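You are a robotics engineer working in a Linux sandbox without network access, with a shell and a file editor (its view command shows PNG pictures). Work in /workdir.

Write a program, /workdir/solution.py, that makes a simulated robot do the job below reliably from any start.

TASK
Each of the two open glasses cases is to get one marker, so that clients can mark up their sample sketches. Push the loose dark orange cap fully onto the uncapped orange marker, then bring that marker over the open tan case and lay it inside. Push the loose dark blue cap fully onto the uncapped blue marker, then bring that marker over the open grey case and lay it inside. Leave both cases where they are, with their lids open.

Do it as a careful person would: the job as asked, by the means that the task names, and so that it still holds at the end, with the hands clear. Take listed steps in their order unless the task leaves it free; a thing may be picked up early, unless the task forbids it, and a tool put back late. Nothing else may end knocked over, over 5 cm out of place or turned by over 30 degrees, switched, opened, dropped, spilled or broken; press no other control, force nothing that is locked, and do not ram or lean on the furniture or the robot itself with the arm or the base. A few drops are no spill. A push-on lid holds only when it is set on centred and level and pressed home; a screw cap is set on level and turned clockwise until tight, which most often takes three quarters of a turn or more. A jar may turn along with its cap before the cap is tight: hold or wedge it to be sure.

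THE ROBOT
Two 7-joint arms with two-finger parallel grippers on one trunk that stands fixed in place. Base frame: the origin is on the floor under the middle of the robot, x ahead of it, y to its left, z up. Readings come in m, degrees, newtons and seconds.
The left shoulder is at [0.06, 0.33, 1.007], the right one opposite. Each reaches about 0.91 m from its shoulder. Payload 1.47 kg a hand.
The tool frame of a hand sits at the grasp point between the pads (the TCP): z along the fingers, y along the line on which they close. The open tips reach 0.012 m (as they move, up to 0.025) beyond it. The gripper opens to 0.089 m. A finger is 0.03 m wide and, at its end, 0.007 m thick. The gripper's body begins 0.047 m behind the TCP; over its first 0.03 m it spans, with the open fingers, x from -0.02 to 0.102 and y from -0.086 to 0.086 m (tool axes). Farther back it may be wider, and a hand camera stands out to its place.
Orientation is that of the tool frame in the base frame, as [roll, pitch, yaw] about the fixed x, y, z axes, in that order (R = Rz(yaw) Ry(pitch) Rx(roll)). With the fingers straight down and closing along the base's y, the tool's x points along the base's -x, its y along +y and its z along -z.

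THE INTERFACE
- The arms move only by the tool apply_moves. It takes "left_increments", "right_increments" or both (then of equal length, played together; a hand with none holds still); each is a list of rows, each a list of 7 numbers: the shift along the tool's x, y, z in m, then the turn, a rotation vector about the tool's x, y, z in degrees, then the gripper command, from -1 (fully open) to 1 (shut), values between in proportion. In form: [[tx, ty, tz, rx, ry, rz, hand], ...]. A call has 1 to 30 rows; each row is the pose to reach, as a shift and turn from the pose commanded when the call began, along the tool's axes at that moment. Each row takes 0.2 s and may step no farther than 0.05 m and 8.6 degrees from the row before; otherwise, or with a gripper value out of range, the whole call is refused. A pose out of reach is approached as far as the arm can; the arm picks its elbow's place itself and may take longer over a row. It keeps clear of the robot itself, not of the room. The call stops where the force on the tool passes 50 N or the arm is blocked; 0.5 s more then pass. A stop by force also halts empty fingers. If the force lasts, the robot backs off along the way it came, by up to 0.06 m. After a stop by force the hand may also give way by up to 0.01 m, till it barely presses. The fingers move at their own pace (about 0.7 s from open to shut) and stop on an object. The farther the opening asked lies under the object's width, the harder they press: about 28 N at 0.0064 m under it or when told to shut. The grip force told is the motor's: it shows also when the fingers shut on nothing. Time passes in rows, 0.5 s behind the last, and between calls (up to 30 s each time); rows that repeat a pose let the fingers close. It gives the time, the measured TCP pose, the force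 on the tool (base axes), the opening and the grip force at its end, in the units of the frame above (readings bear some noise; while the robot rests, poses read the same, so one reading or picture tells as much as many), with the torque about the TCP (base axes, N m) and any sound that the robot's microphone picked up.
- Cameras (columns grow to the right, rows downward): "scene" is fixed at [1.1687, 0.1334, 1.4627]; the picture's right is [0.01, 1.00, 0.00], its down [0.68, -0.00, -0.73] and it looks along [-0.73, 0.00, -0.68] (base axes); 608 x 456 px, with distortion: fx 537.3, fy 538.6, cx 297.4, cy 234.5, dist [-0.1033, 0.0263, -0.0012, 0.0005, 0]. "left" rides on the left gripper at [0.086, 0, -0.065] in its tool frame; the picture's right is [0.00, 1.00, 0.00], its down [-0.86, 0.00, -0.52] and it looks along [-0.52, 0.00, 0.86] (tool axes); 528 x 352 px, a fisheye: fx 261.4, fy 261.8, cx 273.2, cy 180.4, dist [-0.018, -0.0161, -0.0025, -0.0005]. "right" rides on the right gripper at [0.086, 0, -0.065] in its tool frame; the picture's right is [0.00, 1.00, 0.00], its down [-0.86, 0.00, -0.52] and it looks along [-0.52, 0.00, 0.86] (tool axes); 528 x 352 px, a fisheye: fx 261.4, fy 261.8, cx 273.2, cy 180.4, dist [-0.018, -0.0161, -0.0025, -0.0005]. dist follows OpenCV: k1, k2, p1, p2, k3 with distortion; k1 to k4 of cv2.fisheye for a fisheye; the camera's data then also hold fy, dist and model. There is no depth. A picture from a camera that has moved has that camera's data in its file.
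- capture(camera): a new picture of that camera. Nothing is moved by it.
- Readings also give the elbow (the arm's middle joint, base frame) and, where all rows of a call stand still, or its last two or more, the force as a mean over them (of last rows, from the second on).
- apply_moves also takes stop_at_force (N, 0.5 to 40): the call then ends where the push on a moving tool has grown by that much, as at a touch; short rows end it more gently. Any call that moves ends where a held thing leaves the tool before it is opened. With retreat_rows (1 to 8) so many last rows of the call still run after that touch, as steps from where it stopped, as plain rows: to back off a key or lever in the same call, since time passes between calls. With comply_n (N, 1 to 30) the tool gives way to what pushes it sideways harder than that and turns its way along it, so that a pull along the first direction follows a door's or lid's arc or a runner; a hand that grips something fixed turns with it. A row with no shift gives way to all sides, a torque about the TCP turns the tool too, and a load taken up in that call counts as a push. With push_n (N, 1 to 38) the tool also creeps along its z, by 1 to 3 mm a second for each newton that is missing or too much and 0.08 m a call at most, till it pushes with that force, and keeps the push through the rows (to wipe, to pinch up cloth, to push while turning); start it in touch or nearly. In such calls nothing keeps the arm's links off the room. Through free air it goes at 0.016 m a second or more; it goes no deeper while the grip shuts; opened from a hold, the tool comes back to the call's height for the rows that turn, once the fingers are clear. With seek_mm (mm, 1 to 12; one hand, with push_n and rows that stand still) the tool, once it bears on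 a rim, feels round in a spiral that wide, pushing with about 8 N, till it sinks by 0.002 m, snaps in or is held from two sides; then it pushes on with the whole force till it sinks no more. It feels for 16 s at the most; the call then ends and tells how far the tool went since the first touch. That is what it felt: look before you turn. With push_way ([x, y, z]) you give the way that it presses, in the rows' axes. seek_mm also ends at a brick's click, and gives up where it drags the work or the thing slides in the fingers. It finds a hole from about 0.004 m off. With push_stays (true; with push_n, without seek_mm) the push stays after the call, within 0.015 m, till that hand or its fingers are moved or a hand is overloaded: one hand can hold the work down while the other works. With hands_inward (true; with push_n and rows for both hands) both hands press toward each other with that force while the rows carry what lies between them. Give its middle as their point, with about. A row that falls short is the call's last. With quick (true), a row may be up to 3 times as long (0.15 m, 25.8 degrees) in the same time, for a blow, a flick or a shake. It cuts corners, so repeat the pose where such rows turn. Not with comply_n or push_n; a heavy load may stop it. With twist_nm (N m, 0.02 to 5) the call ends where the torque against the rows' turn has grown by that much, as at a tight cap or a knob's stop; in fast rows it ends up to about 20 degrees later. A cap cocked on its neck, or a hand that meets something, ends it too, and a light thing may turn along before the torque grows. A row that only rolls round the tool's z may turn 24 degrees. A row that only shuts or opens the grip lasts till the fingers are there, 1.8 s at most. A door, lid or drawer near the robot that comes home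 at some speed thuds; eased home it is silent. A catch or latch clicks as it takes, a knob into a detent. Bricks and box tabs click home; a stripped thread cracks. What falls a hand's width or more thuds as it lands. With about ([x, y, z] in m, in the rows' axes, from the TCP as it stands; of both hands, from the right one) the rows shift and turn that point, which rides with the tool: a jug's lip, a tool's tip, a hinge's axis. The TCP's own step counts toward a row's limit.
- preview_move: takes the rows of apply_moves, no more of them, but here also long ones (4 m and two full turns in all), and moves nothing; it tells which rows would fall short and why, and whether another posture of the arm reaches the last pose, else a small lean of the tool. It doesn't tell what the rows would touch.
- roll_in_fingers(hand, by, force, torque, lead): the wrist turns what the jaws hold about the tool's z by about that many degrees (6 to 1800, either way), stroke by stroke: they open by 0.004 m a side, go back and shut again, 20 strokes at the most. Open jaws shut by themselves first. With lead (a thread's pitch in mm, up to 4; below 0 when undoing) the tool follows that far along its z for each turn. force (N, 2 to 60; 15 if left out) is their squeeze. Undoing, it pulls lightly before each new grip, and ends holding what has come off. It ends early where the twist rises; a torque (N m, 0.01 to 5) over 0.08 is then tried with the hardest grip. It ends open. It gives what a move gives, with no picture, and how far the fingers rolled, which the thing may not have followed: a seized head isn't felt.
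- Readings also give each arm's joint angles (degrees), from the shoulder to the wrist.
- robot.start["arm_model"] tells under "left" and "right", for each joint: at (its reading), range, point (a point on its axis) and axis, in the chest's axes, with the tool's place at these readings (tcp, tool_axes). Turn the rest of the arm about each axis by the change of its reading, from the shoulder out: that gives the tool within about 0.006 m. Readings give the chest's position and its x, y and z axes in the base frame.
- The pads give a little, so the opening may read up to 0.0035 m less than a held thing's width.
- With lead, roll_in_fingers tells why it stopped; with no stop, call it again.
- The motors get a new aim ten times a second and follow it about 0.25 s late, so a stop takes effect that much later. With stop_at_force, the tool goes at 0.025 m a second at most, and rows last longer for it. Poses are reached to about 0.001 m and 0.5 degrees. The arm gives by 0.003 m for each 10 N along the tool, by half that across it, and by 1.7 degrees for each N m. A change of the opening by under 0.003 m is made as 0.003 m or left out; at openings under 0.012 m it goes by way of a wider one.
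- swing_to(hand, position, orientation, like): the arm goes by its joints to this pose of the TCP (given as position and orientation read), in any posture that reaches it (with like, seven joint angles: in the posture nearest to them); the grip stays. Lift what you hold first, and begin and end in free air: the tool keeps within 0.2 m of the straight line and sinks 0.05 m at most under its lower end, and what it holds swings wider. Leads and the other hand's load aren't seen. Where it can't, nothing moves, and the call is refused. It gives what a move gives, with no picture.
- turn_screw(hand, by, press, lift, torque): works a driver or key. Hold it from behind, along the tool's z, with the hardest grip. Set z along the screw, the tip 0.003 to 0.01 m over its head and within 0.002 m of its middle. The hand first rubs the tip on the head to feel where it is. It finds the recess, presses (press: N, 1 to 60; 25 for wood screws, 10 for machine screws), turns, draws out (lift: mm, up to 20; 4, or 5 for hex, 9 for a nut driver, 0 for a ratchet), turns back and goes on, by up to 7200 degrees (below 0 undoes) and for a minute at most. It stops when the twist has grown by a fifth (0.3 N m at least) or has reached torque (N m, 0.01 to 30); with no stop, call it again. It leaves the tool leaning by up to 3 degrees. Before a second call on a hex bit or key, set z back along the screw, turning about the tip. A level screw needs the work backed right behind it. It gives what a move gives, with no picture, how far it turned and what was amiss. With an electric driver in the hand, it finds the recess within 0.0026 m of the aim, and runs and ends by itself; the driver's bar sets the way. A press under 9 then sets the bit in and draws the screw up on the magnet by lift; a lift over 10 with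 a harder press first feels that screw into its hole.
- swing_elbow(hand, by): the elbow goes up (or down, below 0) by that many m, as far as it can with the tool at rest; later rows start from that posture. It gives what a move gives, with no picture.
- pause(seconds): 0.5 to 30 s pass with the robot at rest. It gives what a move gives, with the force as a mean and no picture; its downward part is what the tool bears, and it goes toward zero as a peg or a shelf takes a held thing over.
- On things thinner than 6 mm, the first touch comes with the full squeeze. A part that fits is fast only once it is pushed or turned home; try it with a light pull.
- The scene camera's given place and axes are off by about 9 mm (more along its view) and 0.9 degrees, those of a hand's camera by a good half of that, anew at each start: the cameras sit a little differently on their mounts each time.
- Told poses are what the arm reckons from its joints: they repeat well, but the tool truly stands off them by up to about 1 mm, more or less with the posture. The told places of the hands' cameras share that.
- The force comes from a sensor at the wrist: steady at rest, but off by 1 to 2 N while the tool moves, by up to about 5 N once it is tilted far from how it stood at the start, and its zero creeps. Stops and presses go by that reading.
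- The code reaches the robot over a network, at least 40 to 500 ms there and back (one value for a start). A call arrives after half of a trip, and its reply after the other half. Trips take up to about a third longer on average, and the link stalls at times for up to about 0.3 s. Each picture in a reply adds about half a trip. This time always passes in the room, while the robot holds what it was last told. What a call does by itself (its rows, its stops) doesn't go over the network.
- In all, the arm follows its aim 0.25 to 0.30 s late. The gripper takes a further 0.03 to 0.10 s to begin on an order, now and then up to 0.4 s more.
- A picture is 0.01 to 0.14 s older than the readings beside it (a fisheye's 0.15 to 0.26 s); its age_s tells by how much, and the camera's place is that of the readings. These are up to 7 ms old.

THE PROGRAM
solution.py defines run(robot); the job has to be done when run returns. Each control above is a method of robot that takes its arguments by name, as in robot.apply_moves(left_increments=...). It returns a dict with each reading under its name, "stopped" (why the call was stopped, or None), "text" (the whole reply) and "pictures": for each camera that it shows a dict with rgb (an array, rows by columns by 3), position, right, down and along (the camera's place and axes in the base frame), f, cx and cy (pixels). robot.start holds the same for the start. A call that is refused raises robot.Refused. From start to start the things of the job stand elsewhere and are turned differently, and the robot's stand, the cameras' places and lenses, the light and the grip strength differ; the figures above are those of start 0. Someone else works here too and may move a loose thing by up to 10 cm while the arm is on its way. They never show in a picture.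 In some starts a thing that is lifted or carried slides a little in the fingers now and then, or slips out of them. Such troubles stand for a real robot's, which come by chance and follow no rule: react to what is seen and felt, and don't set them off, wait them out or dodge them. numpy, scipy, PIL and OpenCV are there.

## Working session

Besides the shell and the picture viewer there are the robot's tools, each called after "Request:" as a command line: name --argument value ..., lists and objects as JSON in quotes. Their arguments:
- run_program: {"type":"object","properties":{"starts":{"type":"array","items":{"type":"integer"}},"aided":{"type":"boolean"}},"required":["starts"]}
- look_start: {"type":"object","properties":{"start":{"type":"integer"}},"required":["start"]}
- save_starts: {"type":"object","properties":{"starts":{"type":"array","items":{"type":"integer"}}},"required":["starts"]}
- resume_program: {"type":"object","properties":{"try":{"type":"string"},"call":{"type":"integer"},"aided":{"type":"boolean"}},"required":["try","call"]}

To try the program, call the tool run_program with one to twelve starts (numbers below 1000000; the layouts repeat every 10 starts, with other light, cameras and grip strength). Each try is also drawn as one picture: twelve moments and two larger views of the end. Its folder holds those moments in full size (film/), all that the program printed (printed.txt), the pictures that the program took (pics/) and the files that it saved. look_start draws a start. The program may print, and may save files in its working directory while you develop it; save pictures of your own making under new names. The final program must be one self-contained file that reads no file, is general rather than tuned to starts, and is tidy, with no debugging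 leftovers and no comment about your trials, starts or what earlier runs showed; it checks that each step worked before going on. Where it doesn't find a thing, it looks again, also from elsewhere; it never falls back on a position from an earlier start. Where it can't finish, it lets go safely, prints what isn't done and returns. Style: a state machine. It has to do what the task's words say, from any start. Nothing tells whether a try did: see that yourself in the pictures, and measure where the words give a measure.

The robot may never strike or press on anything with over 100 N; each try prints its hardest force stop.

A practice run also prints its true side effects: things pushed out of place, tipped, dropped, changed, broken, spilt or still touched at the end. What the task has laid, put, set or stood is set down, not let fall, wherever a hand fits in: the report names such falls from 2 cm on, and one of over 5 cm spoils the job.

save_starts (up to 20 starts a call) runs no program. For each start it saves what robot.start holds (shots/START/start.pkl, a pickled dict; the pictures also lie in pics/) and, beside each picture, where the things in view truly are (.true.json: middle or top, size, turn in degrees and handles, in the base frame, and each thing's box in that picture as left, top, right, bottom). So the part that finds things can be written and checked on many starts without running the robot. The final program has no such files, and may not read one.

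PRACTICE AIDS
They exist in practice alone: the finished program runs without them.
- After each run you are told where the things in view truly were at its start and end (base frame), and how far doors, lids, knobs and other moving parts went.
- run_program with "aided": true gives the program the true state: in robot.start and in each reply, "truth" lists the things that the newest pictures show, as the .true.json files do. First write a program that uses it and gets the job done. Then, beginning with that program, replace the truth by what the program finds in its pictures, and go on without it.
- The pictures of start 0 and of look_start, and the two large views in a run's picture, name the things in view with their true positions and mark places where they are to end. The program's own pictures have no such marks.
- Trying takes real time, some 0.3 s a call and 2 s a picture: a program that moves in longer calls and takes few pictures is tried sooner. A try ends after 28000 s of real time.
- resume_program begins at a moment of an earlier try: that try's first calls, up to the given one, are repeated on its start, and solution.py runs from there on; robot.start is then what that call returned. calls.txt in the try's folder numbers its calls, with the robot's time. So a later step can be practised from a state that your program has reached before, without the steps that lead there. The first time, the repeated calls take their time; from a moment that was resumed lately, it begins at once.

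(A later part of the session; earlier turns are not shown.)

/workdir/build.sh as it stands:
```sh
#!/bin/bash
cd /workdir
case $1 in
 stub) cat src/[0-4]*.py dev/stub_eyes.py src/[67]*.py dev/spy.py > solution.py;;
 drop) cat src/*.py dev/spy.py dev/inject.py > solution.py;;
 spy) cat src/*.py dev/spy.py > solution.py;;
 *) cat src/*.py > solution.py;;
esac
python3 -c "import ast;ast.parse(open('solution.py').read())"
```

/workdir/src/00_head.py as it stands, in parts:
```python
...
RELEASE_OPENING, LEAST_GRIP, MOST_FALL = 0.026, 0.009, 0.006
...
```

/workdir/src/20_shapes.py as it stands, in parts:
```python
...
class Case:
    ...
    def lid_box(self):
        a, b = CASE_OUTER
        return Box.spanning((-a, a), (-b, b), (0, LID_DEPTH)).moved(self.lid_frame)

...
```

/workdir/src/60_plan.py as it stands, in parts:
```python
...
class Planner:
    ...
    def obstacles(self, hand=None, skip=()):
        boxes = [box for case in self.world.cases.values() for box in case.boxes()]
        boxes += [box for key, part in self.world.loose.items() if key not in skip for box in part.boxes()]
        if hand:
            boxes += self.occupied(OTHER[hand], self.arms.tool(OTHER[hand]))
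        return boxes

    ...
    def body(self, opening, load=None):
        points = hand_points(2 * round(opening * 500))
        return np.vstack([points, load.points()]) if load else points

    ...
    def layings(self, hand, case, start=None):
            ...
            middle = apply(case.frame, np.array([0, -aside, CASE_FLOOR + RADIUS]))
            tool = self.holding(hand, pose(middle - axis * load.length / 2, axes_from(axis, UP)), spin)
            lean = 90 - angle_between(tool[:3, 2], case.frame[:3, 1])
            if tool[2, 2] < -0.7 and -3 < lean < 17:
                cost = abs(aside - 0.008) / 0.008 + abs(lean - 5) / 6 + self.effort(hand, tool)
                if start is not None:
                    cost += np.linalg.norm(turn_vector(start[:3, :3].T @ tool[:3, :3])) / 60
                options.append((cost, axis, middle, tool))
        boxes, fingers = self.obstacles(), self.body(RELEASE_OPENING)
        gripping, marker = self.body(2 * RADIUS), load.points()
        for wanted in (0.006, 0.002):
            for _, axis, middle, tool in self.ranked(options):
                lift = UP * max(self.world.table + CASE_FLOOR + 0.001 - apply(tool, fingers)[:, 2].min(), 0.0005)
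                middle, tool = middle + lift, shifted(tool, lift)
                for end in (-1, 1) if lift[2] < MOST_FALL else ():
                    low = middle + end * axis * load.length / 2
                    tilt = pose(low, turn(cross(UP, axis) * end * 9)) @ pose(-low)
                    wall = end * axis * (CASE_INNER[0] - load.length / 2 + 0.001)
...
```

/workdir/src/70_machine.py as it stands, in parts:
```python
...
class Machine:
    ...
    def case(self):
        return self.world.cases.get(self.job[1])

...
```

```bash
cd /workdir && cat src/40_view.py src/45_fit.py
```

```text
# ---------------------------------------------------------------- pictures

def blur(image, sigma):
    return cv2.GaussianBlur(image, (0, 0), sigma)


def ramp(values, zero, one):
    return np.clip((values - zero) / (one - zero), 0, 1)


def disc(radius):
    return cv2.getStructuringElement(cv2.MORPH_ELLIPSE, (2 * radius + 1,) * 2)


def plane(low, high, spacing, height):
    """A level grid of points."""
    xs, ys = (np.arange(a, b, spacing, dtype=np.float32) for a, b in zip(low, high))
    return np.stack([*np.meshgrid(xs, ys, indexing="ij"), np.full((len(xs), len(ys)), height, np.float32)], -1)


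def sample(image, pixels):
    pixels = np.asarray(pixels, np.float32)
    grid = pixels if pixels.ndim == 3 else pixels[None]
    values = cv2.remap(image, grid[..., 0], grid[..., 1], cv2.INTER_LINEAR, borderMode=cv2.BORDER_REPLICATE)
    return values if pixels.ndim == 3 else values[0]


class View:
    """A hand camera's picture, with the camera's pose and the hands that block it."""

    def __init__(self, picture, hand, tool, blockers):
        self.hand, self.tool, self.blockers = hand, tool, blockers
        self.rgb = picture["rgb"].astype(np.float32)
        self.focal = np.array([picture["f"], picture["fy"]])
        self.centre = np.array([picture["cx"], picture["cy"]])
        self.bend = np.asarray(picture["dist"], float)
        left, _, right = np.linalg.svd(np.array([picture[k] for k in ("right", "down", "along")]).T)
        self.frame = pose(picture["position"], left @ right)
        red, green, blue = cv2.split(blur(self.rgb, 1.0) + 1)
        wood = (red > 35) & (green > 0.40 * red) & (green < 0.82 * red) & (blue < 0.52 * red)
        self.wood = cv2.erode(wood.astype(np.float32), disc(3))

    @property
    def eye(self):
        return self.frame[:3, 3]

    def mounted(self, mount):
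        """Place the camera by its pose in the tool frame."""
        self.frame = self.tool @ mount
        return self

    def tell_colours(self, wood):
        """Rate every pixel for each paint, with the table's wood as the measure of the light."""
        smooth = blur(self.rgb, 0.8)
        red, green, blue = cv2.split(smooth * (WOOD / wood).astype(np.float32) + 3)
        warmth, hue = (red - blue) / (red + blue), (green - blue) / np.maximum(red - blue, 8)
        warm = ramp(warmth, 0.22, 0.36)
        clipped = ramp(smooth[..., 0], 236, 250) * ramp(warmth, 0.36, 0.46) * ramp(hue, 0.56, 0.48)
        neutral = ramp(abs(warmth - 0.03), 0.22, 0.12)
        paint = {
            "orange": np.maximum(warm * ramp(hue, 0.44, 0.38) * ramp(red, 135, 185), clipped),
            "dark orange": warm * ramp(hue, 0.39, 0.31) * ramp(red, 185, 145),
            "blue": ramp(warmth, -0.2, -0.4) * ramp(blue, 55, 90),
            "dark blue": ramp(warmth, -0.06, -0.2) * ramp(green, 95, 65),
            "white": ramp(abs(warmth - 0.08), 0.3, 0.17) * ramp(green, 95, 135),
            "lining": neutral * ramp(red, 62, 40)}
        self.paint = np.stack([paint[name] for name in PAINTS], -1).astype(np.float32)
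        self.dark = ramp(np.maximum(red, blue), 45, 30)
        self.warmth, self.tone = warmth, np.sqrt(blur(self.rgb, 0.6) + 4) @ TONE_AXES
        red, green, blue = (np.log(channel + 6) for channel in (red, green, blue))
        self.tint = np.stack([(red - green - 0.6 * (green - blue)) / 0.10, (blue - red) / 0.35, green / 0.3, 0 * red], -1)
        self.hands = np.zeros_like(red)
        for box in self.blockers:
            pixels = self.project(box.surface(0.02))
            if self.inside(pixels).any():
                cv2.fillConvexPoly(self.hands, cv2.convexHull(pixels.astype(np.int32)), 1.0)
        return self

    def project(self, points):
        local = (points - self.eye) @ self.frame[:3, :3]
        off = np.hypot(local[..., 0], local[..., 1]) + 1e-12
        angle = np.minimum(np.arctan2(off, local[..., 2]), 1.3)
        bent = angle * np.polyval([*self.bend[3::-1], 1.0], angle * angle)
        return self.centre + self.focal * local[..., :2] * (bent / off)[..., None]

    def inside(self, pixels, border=3):
        size = np.array(self.rgb.shape[1::-1])
        lit = np.linalg.norm((pixels - self.centre) / self.focal, axis=-1) < 0.96
        return lit & ((pixels >= border) & (pixels < size - 1 - border)).all(-1)

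    def shows(self, points, boxes=(), margin=0.001):
        seen = self.inside(self.project(points))
        for box in (*self.blockers, *boxes):
            seen &= ~box.hides(self.eye, points, margin)
        return seen

    def steep(self, points, least=0.5):
        """Which of the points are looked down on, not seen at a grazing angle."""
        rays = points - self.eye
        return -rays[..., 2] > least * np.linalg.norm(rays, axis=-1)


def grain(view, grid, sigma):
    """The table's grain as one view shows it on a grid, and where it shows it."""
    pixels = view.project(grid)
    valid = (sample(view.wood, pixels) * (view.inside(pixels) & view.steep(grid, 0.55)) > 0.99).astype(np.float32)
    light = np.log(sample(view.rgb, pixels)[..., :2].sum(-1) + 10) * valid
    fine, coarse = (blur(light, s) / (blur(valid, s) + 1e-6) for s in (sigma, 4 * sigma))
    return fine - coarse, cv2.erode(valid, disc(int(2 * sigma))) > 0


def grain_slopes(view, points, gx, gy):
    """How the grain seen at the points changes with the camera's pose and the table's height."""
    rays = points - view.eye
    slope = np.stack([gx, gy, -(gx * rays[:, 0] + gy * rays[:, 1]) / rays[:, 2]], -1)
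    local = slope @ view.frame[:3, :3]
    return np.hstack([-local, -np.cross(rays @ view.frame[:3, :3], local), slope[:, 2:]])


def finger_errors(views, reach):
    """How far the open fingers' edges show off their places, and the slopes of that by the mount."""
    view, offsets = views[0], np.arange(-reach, reach, 0.0002)
    light = np.log(blur(np.mean([v.rgb.sum(-1) for v in views], axis=0), 0.7) + 40)
    points, across = [], []
    for side, (start, end) in itertools.product((1, -1), np.array(FINGER_EDGES)):
        line, core = (apply(view.tool, p * [1, side, 1]) for p in (np.linspace(start, end, 5), np.array(FINGER_CORE)))
        normal = unit(cross(line[-1] - line[0], line[0] - view.eye))
        points += list(line)
        across += [normal * np.sign((line[0] - core) @ normal)] * len(line)
    points, across = np.array(points), np.array(across)
    rise = np.gradient(sample(light, view.project(points[:, None] + across[:, None] * offsets[:, None])), axis=1)
    rise = np.maximum(rise, 1e-4) ** 6
    local = across @ view.frame[:3, :3]
    return rise @ offsets / rise.sum(1), np.hstack([local, np.cross((points - view.eye) @ view.frame[:3, :3], local)])


def calibrate(views, doubt):
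    """The cameras' mount errors and the table's height that put the fingers in place and make the grain agree.

    The unknowns are the height, six for each mount, and six for the arm's own small error in each view.
    """
    spreads = [doubt] + ([0.005] * 3 + [0.01] * 3) * 2 + ([0.0004] * 3 + [0.0012] * 3) * len(views)
    unknowns, prior = np.zeros(len(spreads)), np.diag(1 / np.array(spreads) ** 2)
    pick = np.eye(len(spreads))
    mounts = {"left": pick[1:7], "right": pick[7:13]}
    picks = {view: np.vstack([mounts[view.hand] + pick[13 + 6 * k:19 + 6 * k], pick[:1]]) for k, view in enumerate(views)}
    told = {view.hand: inverse(view.tool) @ view.frame for view in views}
    for spacing, sigma, reach in [(0.004, 1.3, 0.014)] * 6 + [(0.002, 1.0, 0.005)] * 4 + [(0.0012, 1.0, 0.002)] * 2:
        terms = []
        for hand in HANDS:
            own = [view.mounted(told[hand] @ twisted(mounts[hand] @ unknowns)) for view in views if view.hand == hand]
            error, slopes = finger_errors(own, reach)
            terms.append((error, slopes, mounts[hand], max(1.5 * np.median(abs(error)), 0.0001), 2))
            middle = np.mean([view.eye[:2] for view in own], axis=0)
            grid = plane(middle - 0.2, middle + 0.2, spacing, TABLE_HEIGHT + unknowns[0])
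            layers = [(view, *grain(view.mounted(told[hand] @ twisted(picks[view] @ unknowns)), grid, sigma)) for view in own]
            for (first, a, valid_a), (second, b, valid_b) in itertools.combinations(layers, 2):
                both = valid_a & valid_b
                if both.sum() > 100:
                    gx, gy = (g[both] for g in np.gradient((a + b) / 2, spacing))
                    error, slopes = (a - b)[both], [grain_slopes(view, grid[both], gx, gy) for view in (first, second)]
                    terms.append((error, np.hstack(slopes), np.vstack([picks[first], -picks[second]]),
                                  1.5 * np.median(abs(error)), 12 * sigma ** 2))
        normal, gradient = prior.copy(), -prior @ unknowns
        for error, slopes, columns, spread, repeats in terms:
            weight = 1 / (1 + (error / (2 * spread)) ** 2) / (repeats * spread ** 2)
            normal += columns.T @ (slopes.T @ (slopes * weight[:, None])) @ columns
            gradient -= columns.T @ (slopes.T @ (weight * error))
        unknowns += np.linalg.solve(normal, gradient)
    return {hand: told[hand] @ twisted(mounts[hand] @ unknowns) for hand in HANDS}, TABLE_HEIGHT + unknowns[0]


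# ---------------------------------------------------------------- outlines

def rim_edges(points, outward, face, eye):
    """For a rim between a side and an end face: the way across it, and which of the two show at each point."""
    rays = points - eye
    across = np.cross(np.cross(face, outward), rays)
    across /= np.linalg.norm(across, axis=1)[:, None] + 1e-12
    face_seen, side_seen = rays @ face < 0, (rays * outward).sum(1) < 0
    out = np.where(face_seen[:, None], outward, face)
    return across * np.sign((across * out).sum(1))[:, None], face_seen, side_seen


def paint_at(part, station):
    if part.kind == "cap" or (part.kind == "capped" and station > SHOULDER):
        return "dark " + part.colour
    return "white" if BAND[0] < station < BAND[1] else part.colour


def part_edges(part, eye):
    """Groups of (points, ways out, tint within) along a part's edges, in its own frame."""
    profile, facing = part.profile(), bearing(eye)
    tint = REDDER if part.colour == "orange" else COOLER
    breaks = sorted({*profile[:, 0], *(BAND if part.kind != "cap" else ())})
    for low, high in zip(breaks, breaks[1:]):
        first, last = np.interp([low + 1e-6, high - 1e-6], *profile.T)
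        slope = (last - first) / (high - low)
        cosine = (first + slope * (eye[2] - low)) / (np.hypot(*eye[:2]) + 1e-9)
        slant = np.linalg.norm(cross(UP, unit(eye - UP * (low + high) / 2)))
        count = int((high - low) * slant / (0.002 if part.kind == "cap" else 0.004)) + 1
        stations = (np.arange(count) + 0.5) / count * (high - low)
        for side in (1, -1) if abs(cosine) < 1 else ():
            radial = heading(facing + side * np.degrees(np.arccos(cosine)))
            yield (np.outer(first + slope * stations, radial) + np.outer(low + stations, UP),
                   np.tile(unit(radial - slope * UP), (count, 1)),
                   COOLER if paint_at(part, low + stations[0]) == "white" else tint)
    rims = [(0.0, profile[0, 1], -1, False), (part.length, profile[-1, 1], 1, False)]
    if part.kind != "cap":
        rims += [(BAND[0], RADIUS, -1, True), (BAND[1], RADIUS, 1, True), (SHOULDER, RADIUS, 1, part.kind == "capped")]
    for station, radius, way, painted in rims:
        radial = np.array([heading(facing + angle) for angle in range(0, 360, 20 if radius > 0.003 else 60)])
        points = radial * radius + UP * station
        across, face_seen, side_seen = rim_edges(points, radial, UP * way, eye)
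        outline = (face_seen != side_seen) & (not painted) & (station != SHOULDER)
        crease = side_seen if painted else (face_seen | side_seen) & ~outline
        yield points[outline], across[outline], tint
        if painted:
            across *= np.sign(across[:, 2:] * way)
        yield points[crease], across[crease], LIGHTER if painted else PLAIN


@lru_cache(maxsize=None)
def rounded(half, corner):
    """Points round a rectangle with round corners, and the way out at each."""
    a, b = np.subtract(half, corner)
    spots = [((x, side * b), 90 * side) for x in np.linspace(-a, a, 14) for side in (1, -1)]
    spots += [((side * a, y), 90 - 90 * side) for y in np.linspace(-b, b, 9) for side in (1, -1)]
    spots += [(np.sign(heading(angle)[:2]) * (a, b), angle) for angle in range(45, 360, 90)]
    outward = np.array([heading(angle) for _, angle in spots])
    return np.array([(*xy, 0.0) for xy, _ in spots]) + corner * outward, outward


def case_edges(case, eye):
    """Groups of (points, ways out, tint within) along the rims of tray and lid, in the case's frame."""
    wall = CASE_OUTER[0] - CASE_INNER[0]
    for frame, face in ((pose(UP * CASE_RIM), UP), (inverse(case.frame) @ case.lid_frame, -UP)):
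        for half, corner in ((CASE_INNER, CASE_CORNER), (CASE_OUTER, CASE_CORNER + wall)):
            points, outward = rounded(half, corner)
            across, face_seen, side_seen = rim_edges(points, outward, face, apply(inverse(frame), eye))
            seen, way, tint = (face_seen, -1, LIGHTER) if half == CASE_INNER else (face_seen | side_seen, 1, PLAIN)
            yield apply(frame, points[seen]), way * across[seen] @ frame[:3, :3].T, tint


def patches(thing, eye):
    """Points that a thing covers as seen from the eye, and the paint expected at each."""
    if isinstance(thing, Case):
        grid = plane((-0.07, -0.024), (0.071, 0.025), 0.016, 0.0).reshape(-1, 3)
        frames = [shifted(thing.frame, UP * CASE_RIM)]
        frames += [thing.lid_frame] if apply(inverse(thing.lid_frame), eye)[2] < -0.02 else []
        points = np.vstack([apply(frame, grid) for frame in frames])
        return points, ["lining"] * len(points)
    stations = np.arange(0.004, thing.length - 0.003, 0.004)
    axis = thing.at(stations)
    aside = unit(cross(thing.axis, thing.middle - eye)) * 0.003
    points = np.vstack([axis + aside, axis - aside])
    rays = eye - points
    across = np.maximum(np.linalg.norm(np.cross(rays, thing.axis), axis=1), np.linalg.norm(rays, axis=1) / 2)
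    return points + rays * (RADIUS / across)[:, None], [paint_at(thing, station) for station in stations] * 2


@dataclass
class Edges:
    """Points on a thing's edges; per point the size of a pixel and how much like an edge each offset looks."""
    points: np.ndarray
    across: np.ndarray
    pixel: np.ndarray
    response: np.ndarray


def self_hiding(thing, eye):
    behind_lid = isinstance(thing, Case) and apply(inverse(thing.lid_frame), eye)[2] > 0
    if not behind_lid:
        return []
    lid = thing.lid_box()
    return [Box(lid.frame, lid.half - 0.004)]


def sharpness(view, pixels):
    """Along each row of pixels, less three at either end: how much a place is the crest of a change in tone."""
    tones = sample(view.tone, pixels)
    change = np.linalg.norm(tones[:, 4:-2] - tones[:, 2:-4], axis=-1)
    crest = (change / (cv2.dilate(change, np.ones((1, 5))) + 1e-6)) ** 4
    return crest * change ** 2 / (change ** 2 + EDGE_CONTRAST ** 2)


def tint_step(view, pixels, tints):
    """Along the same rows: how much the tint expected within ends at a place."""
    tint = np.take_along_axis(sample(view.tint, pixels), tints[:, None, None], 2)[..., 0]
    step = cv2.filter2D(tint, -1, np.array([[1, 1, 1, 0, -1, -1, -1]]) / 3)
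    return (np.clip(step, 0, 1) * (step / (cv2.dilate(abs(step), np.ones((1, 9))) + 1e-6)) ** 2)[:, 3:-3]


def lining_step(view, pixels, colour):
    """Along the same rows: how much a paint gives way to a case's lining, which is too dark to show a tint."""
    paints = sample(view.paint, pixels)
    return paints[:, :-6, [PAINTS.index(colour), PAINTS.index("dark " + colour)]].max(-1) * sample(view.dark, pixels)[:, 6:]


def measure(thing, views, boxes, reach):
    """Look across the thing's edges in every view, this many pixels to either side."""
    offsets, found = np.arange(-reach - 3, reach + 4), []
    for view in views:
        groups = list((case_edges if isinstance(thing, Case) else part_edges)(thing, apply(inverse(thing.frame), view.eye)))
        points = apply(thing.frame, np.vstack([group[0] for group in groups]))
        across = np.vstack([group[1] for group in groups]) @ thing.frame[:3, :3].T
        tints = np.array([tint for group, _, tint in groups for _ in group], int)
        seen = view.shows(points, boxes + self_hiding(thing, view.eye))
        if not seen.any():
            continue
        points, across, tints = points[seen], across[seen], tints[seen]
        pixel = np.linalg.norm(points - view.eye, axis=1) / view.focal[0]
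        bright = isinstance(thing, Part) and thing.kind != "cap"
        steps = offsets + BLOOM * bright * (abs(across @ thing.frame[:3, 2:3]) < 0.2)
        pixels = view.project(points[:, None] + across[:, None] * (pixel[:, None] * steps)[..., None])
        sharp, step = sharpness(view, pixels), tint_step(view, pixels, tints)
        response = np.where((tints == PLAIN)[:, None], 0.8 * sharp, sharp * (0.3 + 0.3 * step) + 0.4 * step)
        if isinstance(thing, Part):
            response = np.maximum(response, sharp * lining_step(view, pixels, thing.colour))
        found.append((points, across, pixel, response * view.inside(pixels[:, 3:-3])))
    return Edges(*map(np.concatenate, zip(*found))) if found else None


def fit(thing, views, boxes, freedom):
    """Move the thing, by about the twists in the rows of freedom at most, till its edges lie on those seen."""
    moved, dice = np.zeros(len(freedom)), np.random.default_rng(0)
    for spread in (1.0, 0.4, 0.15, None, None):
        nearest = min(np.linalg.norm(thing.middle - view.eye) / view.focal[0] for view in views)
        span = np.linalg.norm(freedom[:, :3], axis=1).max() / nearest
        reach = int(np.clip(2.5 * span * spread, 4, 70)) if spread else 3
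        edges = measure(thing, views, boxes, reach)
        if edges is None:
            break
        levers = np.hstack([edges.across, np.cross(edges.points - thing.middle, edges.across)])
        slopes = levers @ freedom.T / edges.pixel[:, None]
        if spread:
            trials = np.vstack([0 * moved, dice.uniform(-1.5, 1.5, (1500, len(moved))) * spread])
            width = max(0.09 * span * spread, 0.6)
            smooth = cv2.GaussianBlur(edges.response.astype(np.float32), (2 * int(3 * width) + 1, 1), width)
            columns = np.clip(np.rint(trials @ slopes.T).astype(int) + reach, 0, 2 * reach)
            gains = smooth[np.arange(len(slopes)), columns].sum(1) * width
            step = trials[np.argmax(gains - FIT_STIFFNESS * ((moved + trials) ** 2).sum(1))]
        else:
            offsets = np.arange(-reach, reach + 1)
            weights = (edges.response * np.exp(-offsets ** 2 / 4.5)) ** 2
            weight = weights.sum(1)
            error = weights @ offsets / (weight + 1e-6)
            normal = slopes.T @ (slopes * weight[:, None]) + 4 * np.eye(len(moved))
            step = np.linalg.solve(normal, slopes.T @ (weight * error) - 4 * moved)
        thing, moved = thing.moved(pose(thing.middle) @ twisted(step @ freedom) @ pose(-thing.middle)), moved + step
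    return thing


@dataclass
class Match:
    """How well a thing agrees with the views: the share of it in sight, and how its edges and paint fit."""
    thing: object
    shown: float
    edges: float
    paint: float


def judge(thing, views, boxes):
    shown, paints = 0.0, []
    for view in views:
        points, names = patches(thing, view.eye)
        seen = view.shows(points, boxes + self_hiding(thing, view.eye))
        shown = max(shown, seen.mean())
        values = sample(view.paint, view.project(points))[np.arange(len(points)), [PAINTS.index(n) for n in names]]
        paints += list(values[seen])
    edges = measure(thing, views, boxes, 1)
    if edges is None or not paints:
        return Match(thing, 0.0, 0.0, 0.0)
    return Match(thing, shown, (edges.response * (0.8, 1, 0.8)).max(1).mean(), np.mean(paints))
```

```bash
cd /workdir && cat src/50_eyes.py; cat dev/t13.py; cat dev/s.sh
```

```text
# ---------------------------------------------------------------- finding things

@lru_cache(maxsize=None)
def stencil(length, width, yaw, flank):
    """A filter for a blob of this size and heading: its mean, less that of its surround."""
    reach = int((np.hypot(length, width) / 2 + 2 * flank) / MAP_STEP) + 1
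    x, y = np.mgrid[-reach:reach + 1, -reach:reach + 1] * MAP_STEP
    c, s, _ = heading(yaw)
    beyond = np.maximum(abs(x * c + y * s) - length / 2, abs(y * c - x * s) - width / 2)
    core, surround = ramp(beyond, 0.0015, -0.0015), (beyond > 0.003) & (beyond < 0.003 + flank)
    return (core / core.sum() - 0.8 * surround / surround.sum()).astype(np.float32)


def peaks(picture, length, width, yaws, count, least):
    """The best places and headings of such a blob on a map."""
    layers = np.array([cv2.filter2D(picture, -1, stencil(length, width, yaw, 0.008), borderType=cv2.BORDER_CONSTANT)
                       for yaw in yaws])
    best = layers.max(0)
    for _ in range(count):
        row, column = np.unravel_index(best.argmax(), best.shape)
        if best[row, column] < least:
            return
        yield MAP_LOW + MAP_STEP * np.array([row, column]), yaws[layers[:, row, column].argmax()]
        cv2.circle(best, (int(column), int(row)), int(max(0.012, length / 6) / MAP_STEP), 0.0, -1)


def freedom_of(thing, along, aside, degrees):
    """The twists by which a fit may move a thing over the table."""
    upright = isinstance(thing, Part) and thing.upright
    ahead = heading(0 if upright else bearing(thing.frame[:3, 0 if isinstance(thing, Case) else 2]))
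    side, none = cross(UP, ahead), np.zeros(3)
    rows = [(ahead * (aside if upright else along), none), (side * aside, none)]
    rows += [] if upright else [(none, UP * np.radians(degrees))]
    return np.array(rows).reshape(-1, 6)


def raised(part, eye, heights):
    """The part with its two ends lifted by these heights, each along its line of sight."""
    ends = part.at(np.array([0, part.length]))
    ends += (eye - ends) * (np.array(heights) / (eye - ends)[:, 2])[:, None]
    return Part.around(part.kind, part.colour, ends.mean(0), ends[1] - ends[0])


class Eyes:
    """Keeps the world's belief in step with what the hand cameras show."""

    def __init__(self, arms, world):
        self.arms, self.world = arms, world
        self.mounts, self.wood = {}, {}
        self.faith = Counter()

    def view(self, hand, picture):
        blockers = [box.moved(self.arms.tool(h)) for h in HANDS
                    for box in (gripper_boxes if h == hand else hand_boxes)(self.arms.width(h))]
        view = View(picture, hand, self.arms.tool(hand), blockers)
        return self.prepared(view) if self.mounts else view

    def prepared(self, view):
        return view.mounted(self.mounts[view.hand]).tell_colours(self.wood[view.hand])

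    def look(self, hand):
        return self.view(hand, self.arms.picture(hand))

    def calibrate(self, views):
        """Find the cameras' mounts, their colour of wood and the table's height."""
        self.mounts, self.world.table = calibrate(views, 0.01)
        if abs(self.world.table - TABLE_HEIGHT) < TABLE_DOUBT:
            self.mounts, self.world.table = calibrate(views, 1e-6)
        for hand in HANDS:
            self.wood[hand] = np.median(np.vstack([v.rgb[v.wood > 0] for v in views if v.hand == hand]), axis=0)
        for view in views:
            self.prepared(view)

    def map_table(self, views):
        """Note how far each point of the table is from its edge and from any strange thing on it."""
        grid = plane(MAP_LOW, MAP_HIGH, MAP_STEP, self.world.table)
        bare = np.zeros(grid.shape[:2], bool)
        for view in views:
            pixels = view.project(grid)
            bare |= view.inside(pixels) & view.steep(grid, 0.3) & (sample(view.wood, pixels) > 0.5)
        for thing in (*self.world.cases.values(), *self.world.loose.values()):
            for box in thing.boxes():
                bare |= box.distance(grid) < (0.04 if isinstance(thing, Case) else 0.02)
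        bare = cv2.medianBlur(bare.astype(np.uint8), 5)
        self.world.space = cv2.distanceTransform(bare, cv2.DIST_L2, 5) * MAP_STEP

    def in_the_way(self, key):
        """Boxes of all else that may hide this thing."""
        boxes = [box for other, part in self.world.loose.items() if other != key for box in part.boxes()]
        boxes += [box for hand, part in self.world.held.items() if part and World.key(part) != key
                  for box in part.moved(self.arms.tool(hand)).boxes()]
        boxes = [Box(box.frame, box.half - (0.001, 0.001, 0.003)) for box in boxes]
        return boxes + [box for colour, case in self.world.cases.items() if (colour, "case") != key for box in case.boxes()]

    def near(self, thing, views):
        return [view for view in views if np.linalg.norm(thing.middle - view.eye) < SIGHT]

    def matched(self, key, thing, views, leeway):
        """The best fit of the thing near this pose: at rest on the floor or, for a marker, propped up."""
        views, boxes = self.near(thing, views), self.in_the_way(key)
        if not views:
            return Match(thing, 0.0, 0.0, 0.0)
        rest = thing if isinstance(thing, Case) else self.world.resting(thing)
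        best = judge(fit(rest, views, boxes, freedom_of(rest, *leeway)), views, boxes)
        if key[1] != "marker" or not self.world.may_be_propped(best.thing):
            return best
        matches, seeds = [best], [thing] if self.world.is_propped(thing) else []
        if best.shown > 0.6 and best.paint > 0.2:
            seeds += [raised(best.thing, views[0].eye, heights) for heights in PROPS]
        elif seeds:
            matches = []
        for seed in seeds:
            seed = self.world.settled(fit(seed, views, boxes, freedom_of(seed, 0.008, 0.004, 4)))
            if seed:
                matches.append(judge(fit(seed, views, boxes, freedom_of(seed, 0.003, 0.002, 2)), views, boxes))
        return max(matches, key=lambda match: self.merit(key, match), default=best)

    def merit(self, key, match):
        """A match's share of edges, less if it has a marker in an unlikely or an impossible pose."""
        if key[1] != "marker" or not match.shown:
            return match.edges
        return match.edges - 0.05 * self.world.is_propped(match.thing) - 0.15 * (not self.is_free(key, match.thing))

    def paint_map(self, views, paint, height):
        """How much of a paint the views show at each point of a level plane."""
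        grid = plane(MAP_LOW, MAP_HIGH, MAP_STEP, self.world.table + height)
        total, count = np.zeros((2, *grid.shape[:2]), np.float32)
        for view in views:
            low, high = (np.clip((view.eye[:2] + k * 0.3 - MAP_LOW) / MAP_STEP, 0, None).astype(int) for k in (-1, 1))
            window = np.s_[low[0]:high[0], low[1]:high[1]]
            if grid[window].size:
                pixels = view.project(grid[window])
                seen = view.inside(pixels) & view.steep(grid[window], 0.3) & (sample(view.hands, pixels) == 0)
                total[window] += seen * sample(np.ascontiguousarray(view.paint[..., PAINTS.index(paint)]), pixels)
                count[window] += seen
        return total / np.maximum(count, 1)

    def guesses(self, key, views):
        """Rough poses at which the paint of this thing shows."""
        colour, name = key
        if name == "case":
            picture = self.paint_map(views, "lining", CASE_RIM)
            for spot, yaw in peaks(picture, *np.multiply(2, CASE_INNER), range(0, 180, 10), 6, 0.3):
                yield from (Case(colour, pose([*spot, self.world.table], turn(UP * (yaw + k)))) for k in (0, 180))
            return
        kind = "capped" if colour in self.world.capped else name
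        paint = "dark " + colour if kind == "cap" else colour
        length = LENGTH[kind] if kind == "cap" else MARKER_LENGTH
        for height in (RADIUS,) if kind == "cap" else (RADIUS, CASE_RIM):
            picture = self.paint_map(views, paint, height)
            if kind != "cap":
                picture += self.paint_map(views, "dark " + colour, height) * (0.5 if kind == "capped" else 0.2)
            for spot, yaw in peaks(picture, length, 0.011, range(0, 180, 15 if kind == "cap" else 6), 3, 0.2):
                for way in (1, -1):
                    yield Part.around(kind, colour, [*spot, self.world.table + height], way * heading(yaw))
        if kind == "cap":
            picture = np.mean([self.paint_map(views, paint, height) for height in (0.004, 0.02, 0.035)], axis=0)
            for spot, _ in peaks(picture, 0.009, 0.009, [0], 3, 0.25):
                for way in (1, -1):
                    yield Part.around(kind, colour, [*spot, self.world.table + CAP_LENGTH / 2], way * UP)

    def shell_colour(self, case, views):
        """Tan or grey, by the outside of the walls that face the cameras; None if too little of them shows."""
        points, outward = rounded(CASE_OUTER, CASE_CORNER)
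        warmth = []
        for view, frame in itertools.product(views, (shifted(case.frame, UP * (CASE_RIM - 0.012)), case.lid_frame)):
            wall = apply(frame, points + UP * 0.006)
            rays = view.eye - wall
            facing = (rays * (outward @ frame[:3, :3].T)).sum(1) > 0.35 * np.linalg.norm(rays, axis=1)
            facing &= (points[:, 1] < 0.03) & view.shows(wall, self_hiding(case, view.eye))
            warmth += list(sample(view.warmth, view.project(wall))[facing])
        return None if len(warmth) < 6 else "tan" if np.median(warmth) > 0.3 else "grey"

    def is_free(self, key, thing):
        """Whether nothing else is known to be where this thing would be."""
        if isinstance(thing, Case):
            return all(np.linalg.norm(case.middle - thing.middle) > 0.07
                       for colour, case in self.world.cases.items() if colour != key[0])
        core = thing.at(np.arange(*((0.0, thing.length) if thing.upright else CORE[thing.kind]), 0.003))
        return clearance(core, self.in_the_way(key)) > 0.003

    def detect(self, key, views):
        """The best match of this thing anywhere in the views, or None."""
        matches = [self.matched(key, guess, views, SEARCH_LEEWAY[key[1]]) for guess in self.guesses(key, views)]
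        matches = [m for m in matches if m.shown > 0.5 and m.paint > 0.4 and m.thing.middle[0] < MAP_HIGH[0]
                   and self.is_free(key, m.thing)
                   and (key[1] != "case" or self.shell_colour(m.thing, views) == key[0])]
        return max(matches, key=lambda match: self.merit(key, match) + 0.1 * match.paint, default=None)

    def follow(self, key, thing, views):
        """Refit a known thing. A marker may have been pushed back, and a cap may point the other way."""
        match = self.matched(key, thing, views, FOLLOW_LEEWAY)
        if key[1] == "marker" and match.shown > 0.3:
            others = [self.matched(key, thing.moved(pose(-back * thing.axis)), views, FOLLOW_LEEWAY)
                      for back in (0.005, 0.010, 0.015) if thing.kind == "marker"]
            wide = max([self.matched(key, thing, views, SEARCH_LEEWAY["marker"]), *others], key=lambda m: self.merit(key, m))
            better = self.merit(key, wide) > self.merit(key, match) + 0.04
            return wide if better and wide.shown > match.shown - 0.15 else match
        if key[1] == "cap" and match.shown > 0.7 and match.edges > LIKELY:
            other = self.matched(key, match.thing.reversed(), views, FOLLOW_LEEWAY)
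            self.faith[key] = min(self.faith[key] + match.edges - other.edges, 0.5)
            if self.faith[key] < -0.02:
                self.faith[key] *= -1
                return other
        return match

    def doubt(self, thing, views):
        """How far off the best of these views may put a thing."""
        return min(0.012 * np.sum((thing.middle - view.eye) ** 2) / (view.eye[2] - self.world.table) for view in views)

    def update(self, views):
        """Correct, find or forget each thing that isn't held, as the views show it."""
        for key in self.world.unheld():
            known = self.world.thing(key)
            match = self.follow(key, known, views) if known else Match(None, 0.0, 0.0, 0.0)
            lacks = (match.edges < ABSENT) + int(match.paint < 0.15)
            absent = (match.shown > 0.6 and lacks > 0) or (match.shown > 0.35 and lacks == 2 and key[1] != "case")
            if not known or (key[1] != "case" or absent) and (match.shown < 0.3 or match.edges < SURE):
                found = self.detect(key, views)
                if found and self.outdoes(key, found, match, absent or not known):
                    match, absent, self.faith[key] = found, False, 0.0
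            if absent:
                self.world.forget(key)
            elif match.shown > 0.3 and match.edges > LIKELY and match.paint > 0.25:
                doubt = self.doubt(match.thing, views) * (1 if match.shown > 0.45 else 2)
                if not known or doubt < 0.003 or separation(known, match.thing) > 2 * doubt:
                    self.world.place(key, match.thing)

    @staticmethod
    def outdoes(key, found, followed, lost):
        """Whether a thing found afresh is to be believed rather than the one followed."""
        if lost:
            return found.edges > FOUND[key[1]]
        if followed.shown <= 0.3:
            return found.shown > 0.8 and found.edges > SURE and found.paint > 0.7
        if followed.paint > 0.5 and np.linalg.norm(found.thing.middle - followed.thing.middle) > 0.05:
            return False
        return found.edges > max(followed.edges + 0.08, FOUND[key[1]]) and (found.shown > 0.8 or followed.edges < LIKELY)

    def turn_round(self, hand):
        """Believe that the held cap points the other way."""
        self.world.held[hand] = self.world.held[hand].reversed()
        self.faith[World.key(self.world.held[hand])] = 0.3

    def check_grip(self, hand):
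        """See whether the held part has slid or swung between the pads."""
        self.regrip(hand, self.look(hand))

    def regrip(self, hand, view):
        part, (x, y, z), none = self.world.held[hand].moved(view.tool), view.tool[:3, :3].T, np.zeros(3)
        freedom = np.array([(x * 0.006, none), (z * 0.005, none), (none, y * np.radians(8))]).reshape(-1, 6)
        before, after = (judge(p, [view], []) for p in (part, fit(part, [view], [], freedom)))
        if after.edges > max(before.edges + 0.1, LIKELY) and separation(part, after.thing) > (0.004 if part.kind == "cap" else 0.002):
            self.world.held[hand] = after.thing.moved(inverse(view.tool))
exec(open('/workdir/dev/state.py').read())
# calls during which a case truly moved, with the nearest point of the hand to the solid lid
for run in sys.argv[1:]:
    D=pickle.load(open(glob.glob('/workdir/runs/*'+run)[-1]+'/log.pkl','rb')); last={}; TR=D['trace']
    for j,t in enumerate(TR):
        for col in('tan','grey'):
            C=tcase(t['truth'],col)
            if not C: continue
            if col in last and np.linalg.norm(C.middle-last[col][0].middle)>0.0012:
                C0,j0=last[col]; d=np.round(1000*apply(inverse(C0.frame),C.middle)[:2]); out=[]
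                for q in TR[max(j0,j-4):j+1]:
                    h=min(HANDS,key=lambda h:np.linalg.norm(q['T'][h][:3,3]-C0.middle)); P=hand_points(2*round(q['w'][h]*500)); dist=C0.lid_box().distance(apply(q['T'][h],P)); k=dist.argmin()
                    out.append('#%d w%.0f z%.0f lid %.0f at %s'%(q['n'],1000*q['w'][h],1000*(q['T'][h][2,3]-.75),1000*dist[k],np.round(1000*P[k]).astype(int).tolist()))
                print(run[-7:],col,t['state'],d,'lean %.0f |'%(90-angle_between(t['T'][h][:3,2],C0.frame[:3,1])),'; '.join(out))
            last[col]=(C,j)
#!/bin/bash
for r in "$@"; do echo "== $r"; sed -e "s/('//g; s/', '/ /g; s/', / /g; s/'))//g; s/ t=[0-9]*//; s/; the commanded.*//" runs/*$r/spy.txt | cut -c1-110 | sed -e 's/ \[\]//; s/orange/o/; s/blue/b/; s/left/L/; s/right/R/; s/marker/m/; s/set_down/sd/; s/press_home/press/; /cpu [0-9]\./d; /snap/d; /Both/d; /held thing/d; /survey/d; /confirm/d; /finish/d; s/^#//; s/ *$//' | tr -s ' ' | tr '\n' ';' ; echo; done
```

```bash
cd /workdir && export OMP_NUM_THREADS=1 OPENBLAS_NUM_THREADS=1 && python3 - <<'E'
p='src/60_plan.py'; s=open(p).read()
s=s.replace("boxes, fingers = self.obstacles(), self.body(RELEASE_OPENING)\n","boxes, fingers = self.obstacles() + [case.lid_box()], self.body(RELEASE_OPENING)\n")
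open(p,'w').write(s)
E
cat dev/fuzz2.py; cat dev/state.py; cat dev/spy.py; cat dev/inject.py; tail -c 50 src/00_head.py | xxd | tail -2; for f in src/*.py; do echo $f; head -3 $f | cat -A | cut -c1-60; tail -2 $f | cat -A | cut -c1-60; done
```

```text
exec(open('/workdir/dev/plan_test.py').read().split("if __name__")[0])
# capped markers dropped over their case, at rest on floor and rims
rng=np.random.default_rng(int(sys.argv[1])); N=int(sys.argv[2]); res=Counter(); T=Counter()
def settle(W,case,m,yaw):
    s=np.linspace(-.079,.079,80); P=m+np.outer(s,heading(yaw)); h=[]
    walls=case.boxes()[:4]
    for p in P:
        p=np.array([p[0],p[1],W.table+0.011]); d=min(b.distance(p) for b in walls)
        h.append(max(W.floor(p)+RADIUS, W.table+CASE_RIM+np.sqrt(RADIUS**2-max(d,0)**2) if d<RADIUS*.7 else 0))
    h=np.array(h); best=max(((h[i]+(h[j]-h[i])*(-s[i])/(s[j]-s[i]),(h[j]-h[i])/(s[j]-s[i])) for i in range(40) for j in range(40,80)))
    return Part.around('capped',col,np.array([m[0],m[1],best[0]]),heading(yaw)+UP*best[1])
for it in range(N):
    i=it%10; A,W,P,o=setup(i); col,cc=JOBS[rng.integers(2)]; case=W.cases[cc]
    del W.loose[col,'cap'],W.loose[col,'marker']; key=(col,'marker')
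    while True:
        m=apply(case.frame,np.array([rng.normal(0,.03),rng.uniform(-.03,.034),0])); p=settle(W,case,m,bearing(case.frame[:3,0])+rng.normal(0,14)+180*rng.integers(2))
        if clearance(p.points(),P.obstacles()+[case.lid_box()])>-0.001 and not lies_in(p,case): break
    W.loose[key]=p; t=time.time(); loc=apply(inverse(case.frame),p.at(np.array([0,p.length])))
    if any(next(P.grasps(h,p,P.foresight(h,p)),None) for h in P.nearest(case.middle)): r='direct'
    elif P.can_take(p): r='take'
    else: r='none'; print(i,cc,np.round(loc*1000).astype(int).tolist(),'%.0fs'%(time.time()-t),flush=True)
    res[r]+=1; T[r]=max(T[r],round(time.time()-t))
print(dict(res),dict(T))
exec(open('/workdir/dev/util.py').read()); exec(open('/workdir/dev/truthparts.py').read())
class R:
    Refused=Exception
    def __init__(s,st): s.start=st
    def preview_move(s,**k): return {'text':''}
def at(run,n):
    D=pickle.load(open(glob.glob('/workdir/runs/*'+run)[-1]+'/log.pkl','rb'))
    l=[t for t in D['trace'] if t['n']<=n][-1]; b=([t for t in D['trace'] if t['n']>n]+[l])[0]['belief']
    A=Arms(R(pickle.load(open('/workdir/shots/0/start.pkl','rb')))); A.reading=dict(A.reading)
    for h in HANDS:
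        A.reading[h+'_position']=l['T'][h][:3,3]; A.reading[h+'_orientation']=Rotation.from_matrix(l['T'][h][:3,:3]).as_euler('xyz',degrees=True)
        A.reading[h+'_width']=l['w'][h]; A.reading[h+'_joint angles']=l['q'][h]
    W=World(); W.table=b['table']; W.cases={k:Case(k,f) for k,f in b['cases'].items()}; W.loose={k:Part(*p) for k,p in b['loose'].items()}
    W.held={h:p and Part(*p) for h,p in b['held'].items()}; W.capped={p.colour for p in [*W.loose.values(),*W.held.values()] if p and p.kind=='capped'}
    G=plane(MAP_LOW,MAP_HIGH,MAP_STEP,0); W.space=np.minimum(G[...,0]-0.40,0.83-G[...,0]); W.centre=np.array([.6,0,.75])
    return D,A,W,Planner(A,W)
def tdesc(T):
    lean,yaw=lean_and_yaw(T[:3,:3]); return '%s yaw %.0f lean %.0f'%(np.round(T[:3,3],3),yaw,np.linalg.norm(lean))
def pdesc(p): return '%s %s ax %s'%(p[0],np.round(Part(*p).middle,4),np.round(p[2][:3,2],2))

# ---- development only: record calls, pictures and truth
import pickle, time, traceback
np.set_printoptions(precision=4, suppress=True, linewidth=200)
def inject(s,name,kw): return None
class Spy:
    def __init__(s,robot):
        s.r=robot; s.start=robot.start; s.Refused=robot.Refused; s.truth=robot.start.get('truth') or []; s.last=robot.start
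        s.pics=[]; s.trace=[]; s.state='start'; s.m=None; s.n=0
        for c in ('left','right'): s.keep(c,robot.start['pictures'][c])
    def tools(s): return {h:pose(s.last[h+'_position'],Rotation.from_euler('xyz',s.last[h+'_orientation'],degrees=True).as_matrix()) for h in HANDS}
    def belief(s):
        if not s.m: return None
        w=s.m.world; f=lambda p: p and (p.kind,p.colour,p.frame.copy())
        return dict(held={h:f(p) for h,p in w.held.items()},loose={k:f(p) for k,p in w.loose.items()},cases={k:c.frame.copy() for k,c in w.cases.items()},table=w.table,mounts=dict(getattr(s.m.eyes,'mounts',{})))
    def keep(s,c,p):
        s.pics.append(dict(cam=c,tag=s.state,pic=p,T=s.tools(),w={h:s.last[h+'_width'] for h in HANDS},truth=s.truth,belief=s.belief(),n=s.n,clock=s.last['clock']))
    def __getattr__(s,name):
        def call(**kw):
            r=inject(s,name,kw) or getattr(s.r,name)(**kw); s.n+=1
            s.truth=r.get('truth') or []
            if 'left_position' in r:
                s.last=r
                s.trace.append(dict(n=s.n,name=name,state=s.state,clock=r['clock'],T=s.tools(),w={h:r[h+'_width'] for h in HANDS},G={h:r[h+'_gripper_force'] for h in HANDS},F={h:r[h+'_wrist_force'] for h in HANDS},q={h:r[h+'_joint angles'] for h in HANDS},truth=s.truth,stopped=r['stopped'],heard=r.get('heard'),belief=s.belief()))
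                if r['stopped'] or r.get('heard') or 'short' in r['text']: print('   #%d'%s.n,(r['stopped'] or '').split('): ')[-1][:28],r.get('heard') or '',[l[:150] for l in r['text'].split('\n') if 'short' in l])
            if name=='preview_move' and 'short' in r['text']:
                s.np=s.__dict__.get('np',0)+1
                if s.np<8: print('   #%d preview'%s.n,r['text'][:4],r['text'].split('(',1)[-1][:80])
            if name=='capture': s.keep(kw['camera'],r['pictures'][kw['camera']])
            return r
        return call
def run(robot):
    import sys; out=sys.stdout; sys.stdout=open('spy.txt','w')
    spy=Spy(robot); m=Machine(spy); spy.m=m; step=m.step
    def traced(state):
        spy.state=state.__name__; t=time.process_time()
        if spy.state!='decide': print('#%d t=%.0f'%(spy.n,spy.last['clock']),spy.state,*([m.hand,*m.target,'' if m.choosy else 'any'] if spy.state in('take','shove') else []),'sb%d'%m.planner.setbacks if m.planner.setbacks else '')
        def logged():
            try: return state()
            except Exception: traceback.print_exc(file=sys.stdout); raise
        logged.__name__=state.__name__
        r=step(logged if spy.state not in('survey','finish') else state); t=time.process_time()-t
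        if t>6: print('   cpu %.1f'%t,spy.state)
        return r
    m.step=traced
    try: m.run()
    except Exception: traceback.print_exc(file=__import__('sys').stdout)
    pickle.dump(dict(pics=spy.pics,trace=spy.trace),open('log.pkl','wb'))

    sys.stdout.close(); sys.stdout=out
    L=open('spy.txt').read().split('\n'); print(dict(Counter(l[:34] for l in L if l and l[0] not in '# ')))

def inject(s,name,kw):
    """development only: drop the load near a case, or elsewhere"""
    if name!='apply_moves' or not s.m or s.state not in('lay','set_down'): return None
    if 'dice' not in s.__dict__: s.dice=np.random.default_rng(int(s.start['pictures']['left']['rgb'].sum())); s.drops=Counter()
    for h in HANDS:
        p=s.m.world.held[h]; rows=kw.get(h+'_increments')
        if not p or not rows or len(rows)<5 or rows[0][6]<0.99 or 'stop_at_force' in kw: continue
        T=s.tools()[h]; mids=[apply(T@pose(r[:3],turn(r[3:6])),p.middle) for r in rows]
        if p.kind=='capped':
            ok=[k for k,m in enumerate(mids) if s.m.case.covers(m,0.03) and m[2]<0.85]; lim,pr=2,0.7
        else: ok=list(range(len(rows))); lim,pr=1,0.12
        if ok and s.drops[p.colour,p.kind]<lim and s.dice.random()<pr:
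            s.drops[p.colour,p.kind]+=1; k=int(s.dice.choice(ok))
            s.r.apply_moves(**{h+'_increments':rows[:k+1]})
            s.r.apply_moves(**{h+'_increments':[[0,0,0,0,0,0,0.2]]*3})
            print('   INJECT',p.kind,np.round(mids[k],3))
            return dict(s.r.apply_moves(**{h+'_increments':[[0,0,0,0,0,0,1]]*4}),stopped='held thing left')
    return None
src/00_head.py
"""Cap the orange and the blue marker and lay each one in it
$
A state machine. The hand cameras calibrate themselves on th
# With every so many setbacks the marker is taken to another
SETBACKS_IN_PLACE = 4$
src/10_geom.py
# ----------------------------------------------------------
$
UP = np.array([0.0, 0.0, 1.0])$
$
$
src/20_shapes.py
# ----------------------------------------------------------
$
@dataclass$
    """The hand toward which the nib points."""$
    return "left" if marker.axis[1] > 0 else "right"$
src/30_arms.py
# ----------------------------------------------------------
$
class Arms:$
$
$
src/40_view.py
$
$
# ----------------------------------------------------------
        unknowns += np.linalg.solve(normal, gradient)$
    return {hand: told[hand] @ twisted(mounts[hand] @ unknow
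src/45_fit.py
$
$
# ----------------------------------------------------------
        return Match(thing, 0.0, 0.0, 0.0)$
    return Match(thing, shown, (edges.response * (0.8, 1, 0.
src/50_eyes.py
$
$
# ----------------------------------------------------------
        if after.edges > max(before.edges + 0.1, LIKELY) and
            self.world.held[hand] = after.thing.moved(invers
src/60_plan.py
# ----------------------------------------------------------
$
class World:$
                if tool is not None:$
                    yield tool$
src/70_machine.py
$
$
# ----------------------------------------------------------
def run(robot):$
    Machine(robot).run()$bash: xxd: command not found
```

```bash
cd /workdir && export OMP_NUM_THREADS=1 OPENBLAS_NUM_THREADS=1 && python3 - <<'E'
import glob
fs=sorted(glob.glob('src/*.py'))
for k,f in enumerate(fs):
    s=open(f).read().strip('\n')+'\n'
    open(f,'w').write(('\n\n' if k else '')+s)
E
./build.sh && wc -l solution.py && (python3 -m pyflakes solution.py 2>&1 | head; python3 - <<'E'
import ast,re,collections
s=open('/workdir/solution.py').read(); t=ast.parse(s)
names=set()
for n in ast.walk(t):
    if isinstance(n,(ast.FunctionDef,ast.ClassDef)): names.add(n.name)
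for n in t.body:
    if isinstance(n,ast.Assign):
        for x in ast.walk(n.targets[0]):
            if isinstance(x,ast.Name): names.add(x.id)
    if isinstance(n,(ast.Import,ast.ImportFrom)):
        for a in n.names: names.add(a.asname or a.name)
for n in sorted(names):
    c=len(re.findall(r'\b'+n+r'\b',s))
    if c<2: print('unused',n)
print(max(len(l) for l in s.split('\n')), sum(len(l)>120 for l in s.split('\n')))
E
) ; (timeout 500 python3 dev/fuzz2.py 1 20 &  timeout 500 python3 dev/fuzz2.py 2 20; wait)
```

```text
2088 solution.py
python3.13: No module named pyflakes
139 25
{'direct': 20} {'direct': 6}
{'direct': 20} {'direct': 9}
```

```bash
cd /workdir && ./build.sh spy
```

```text
(no output)
```

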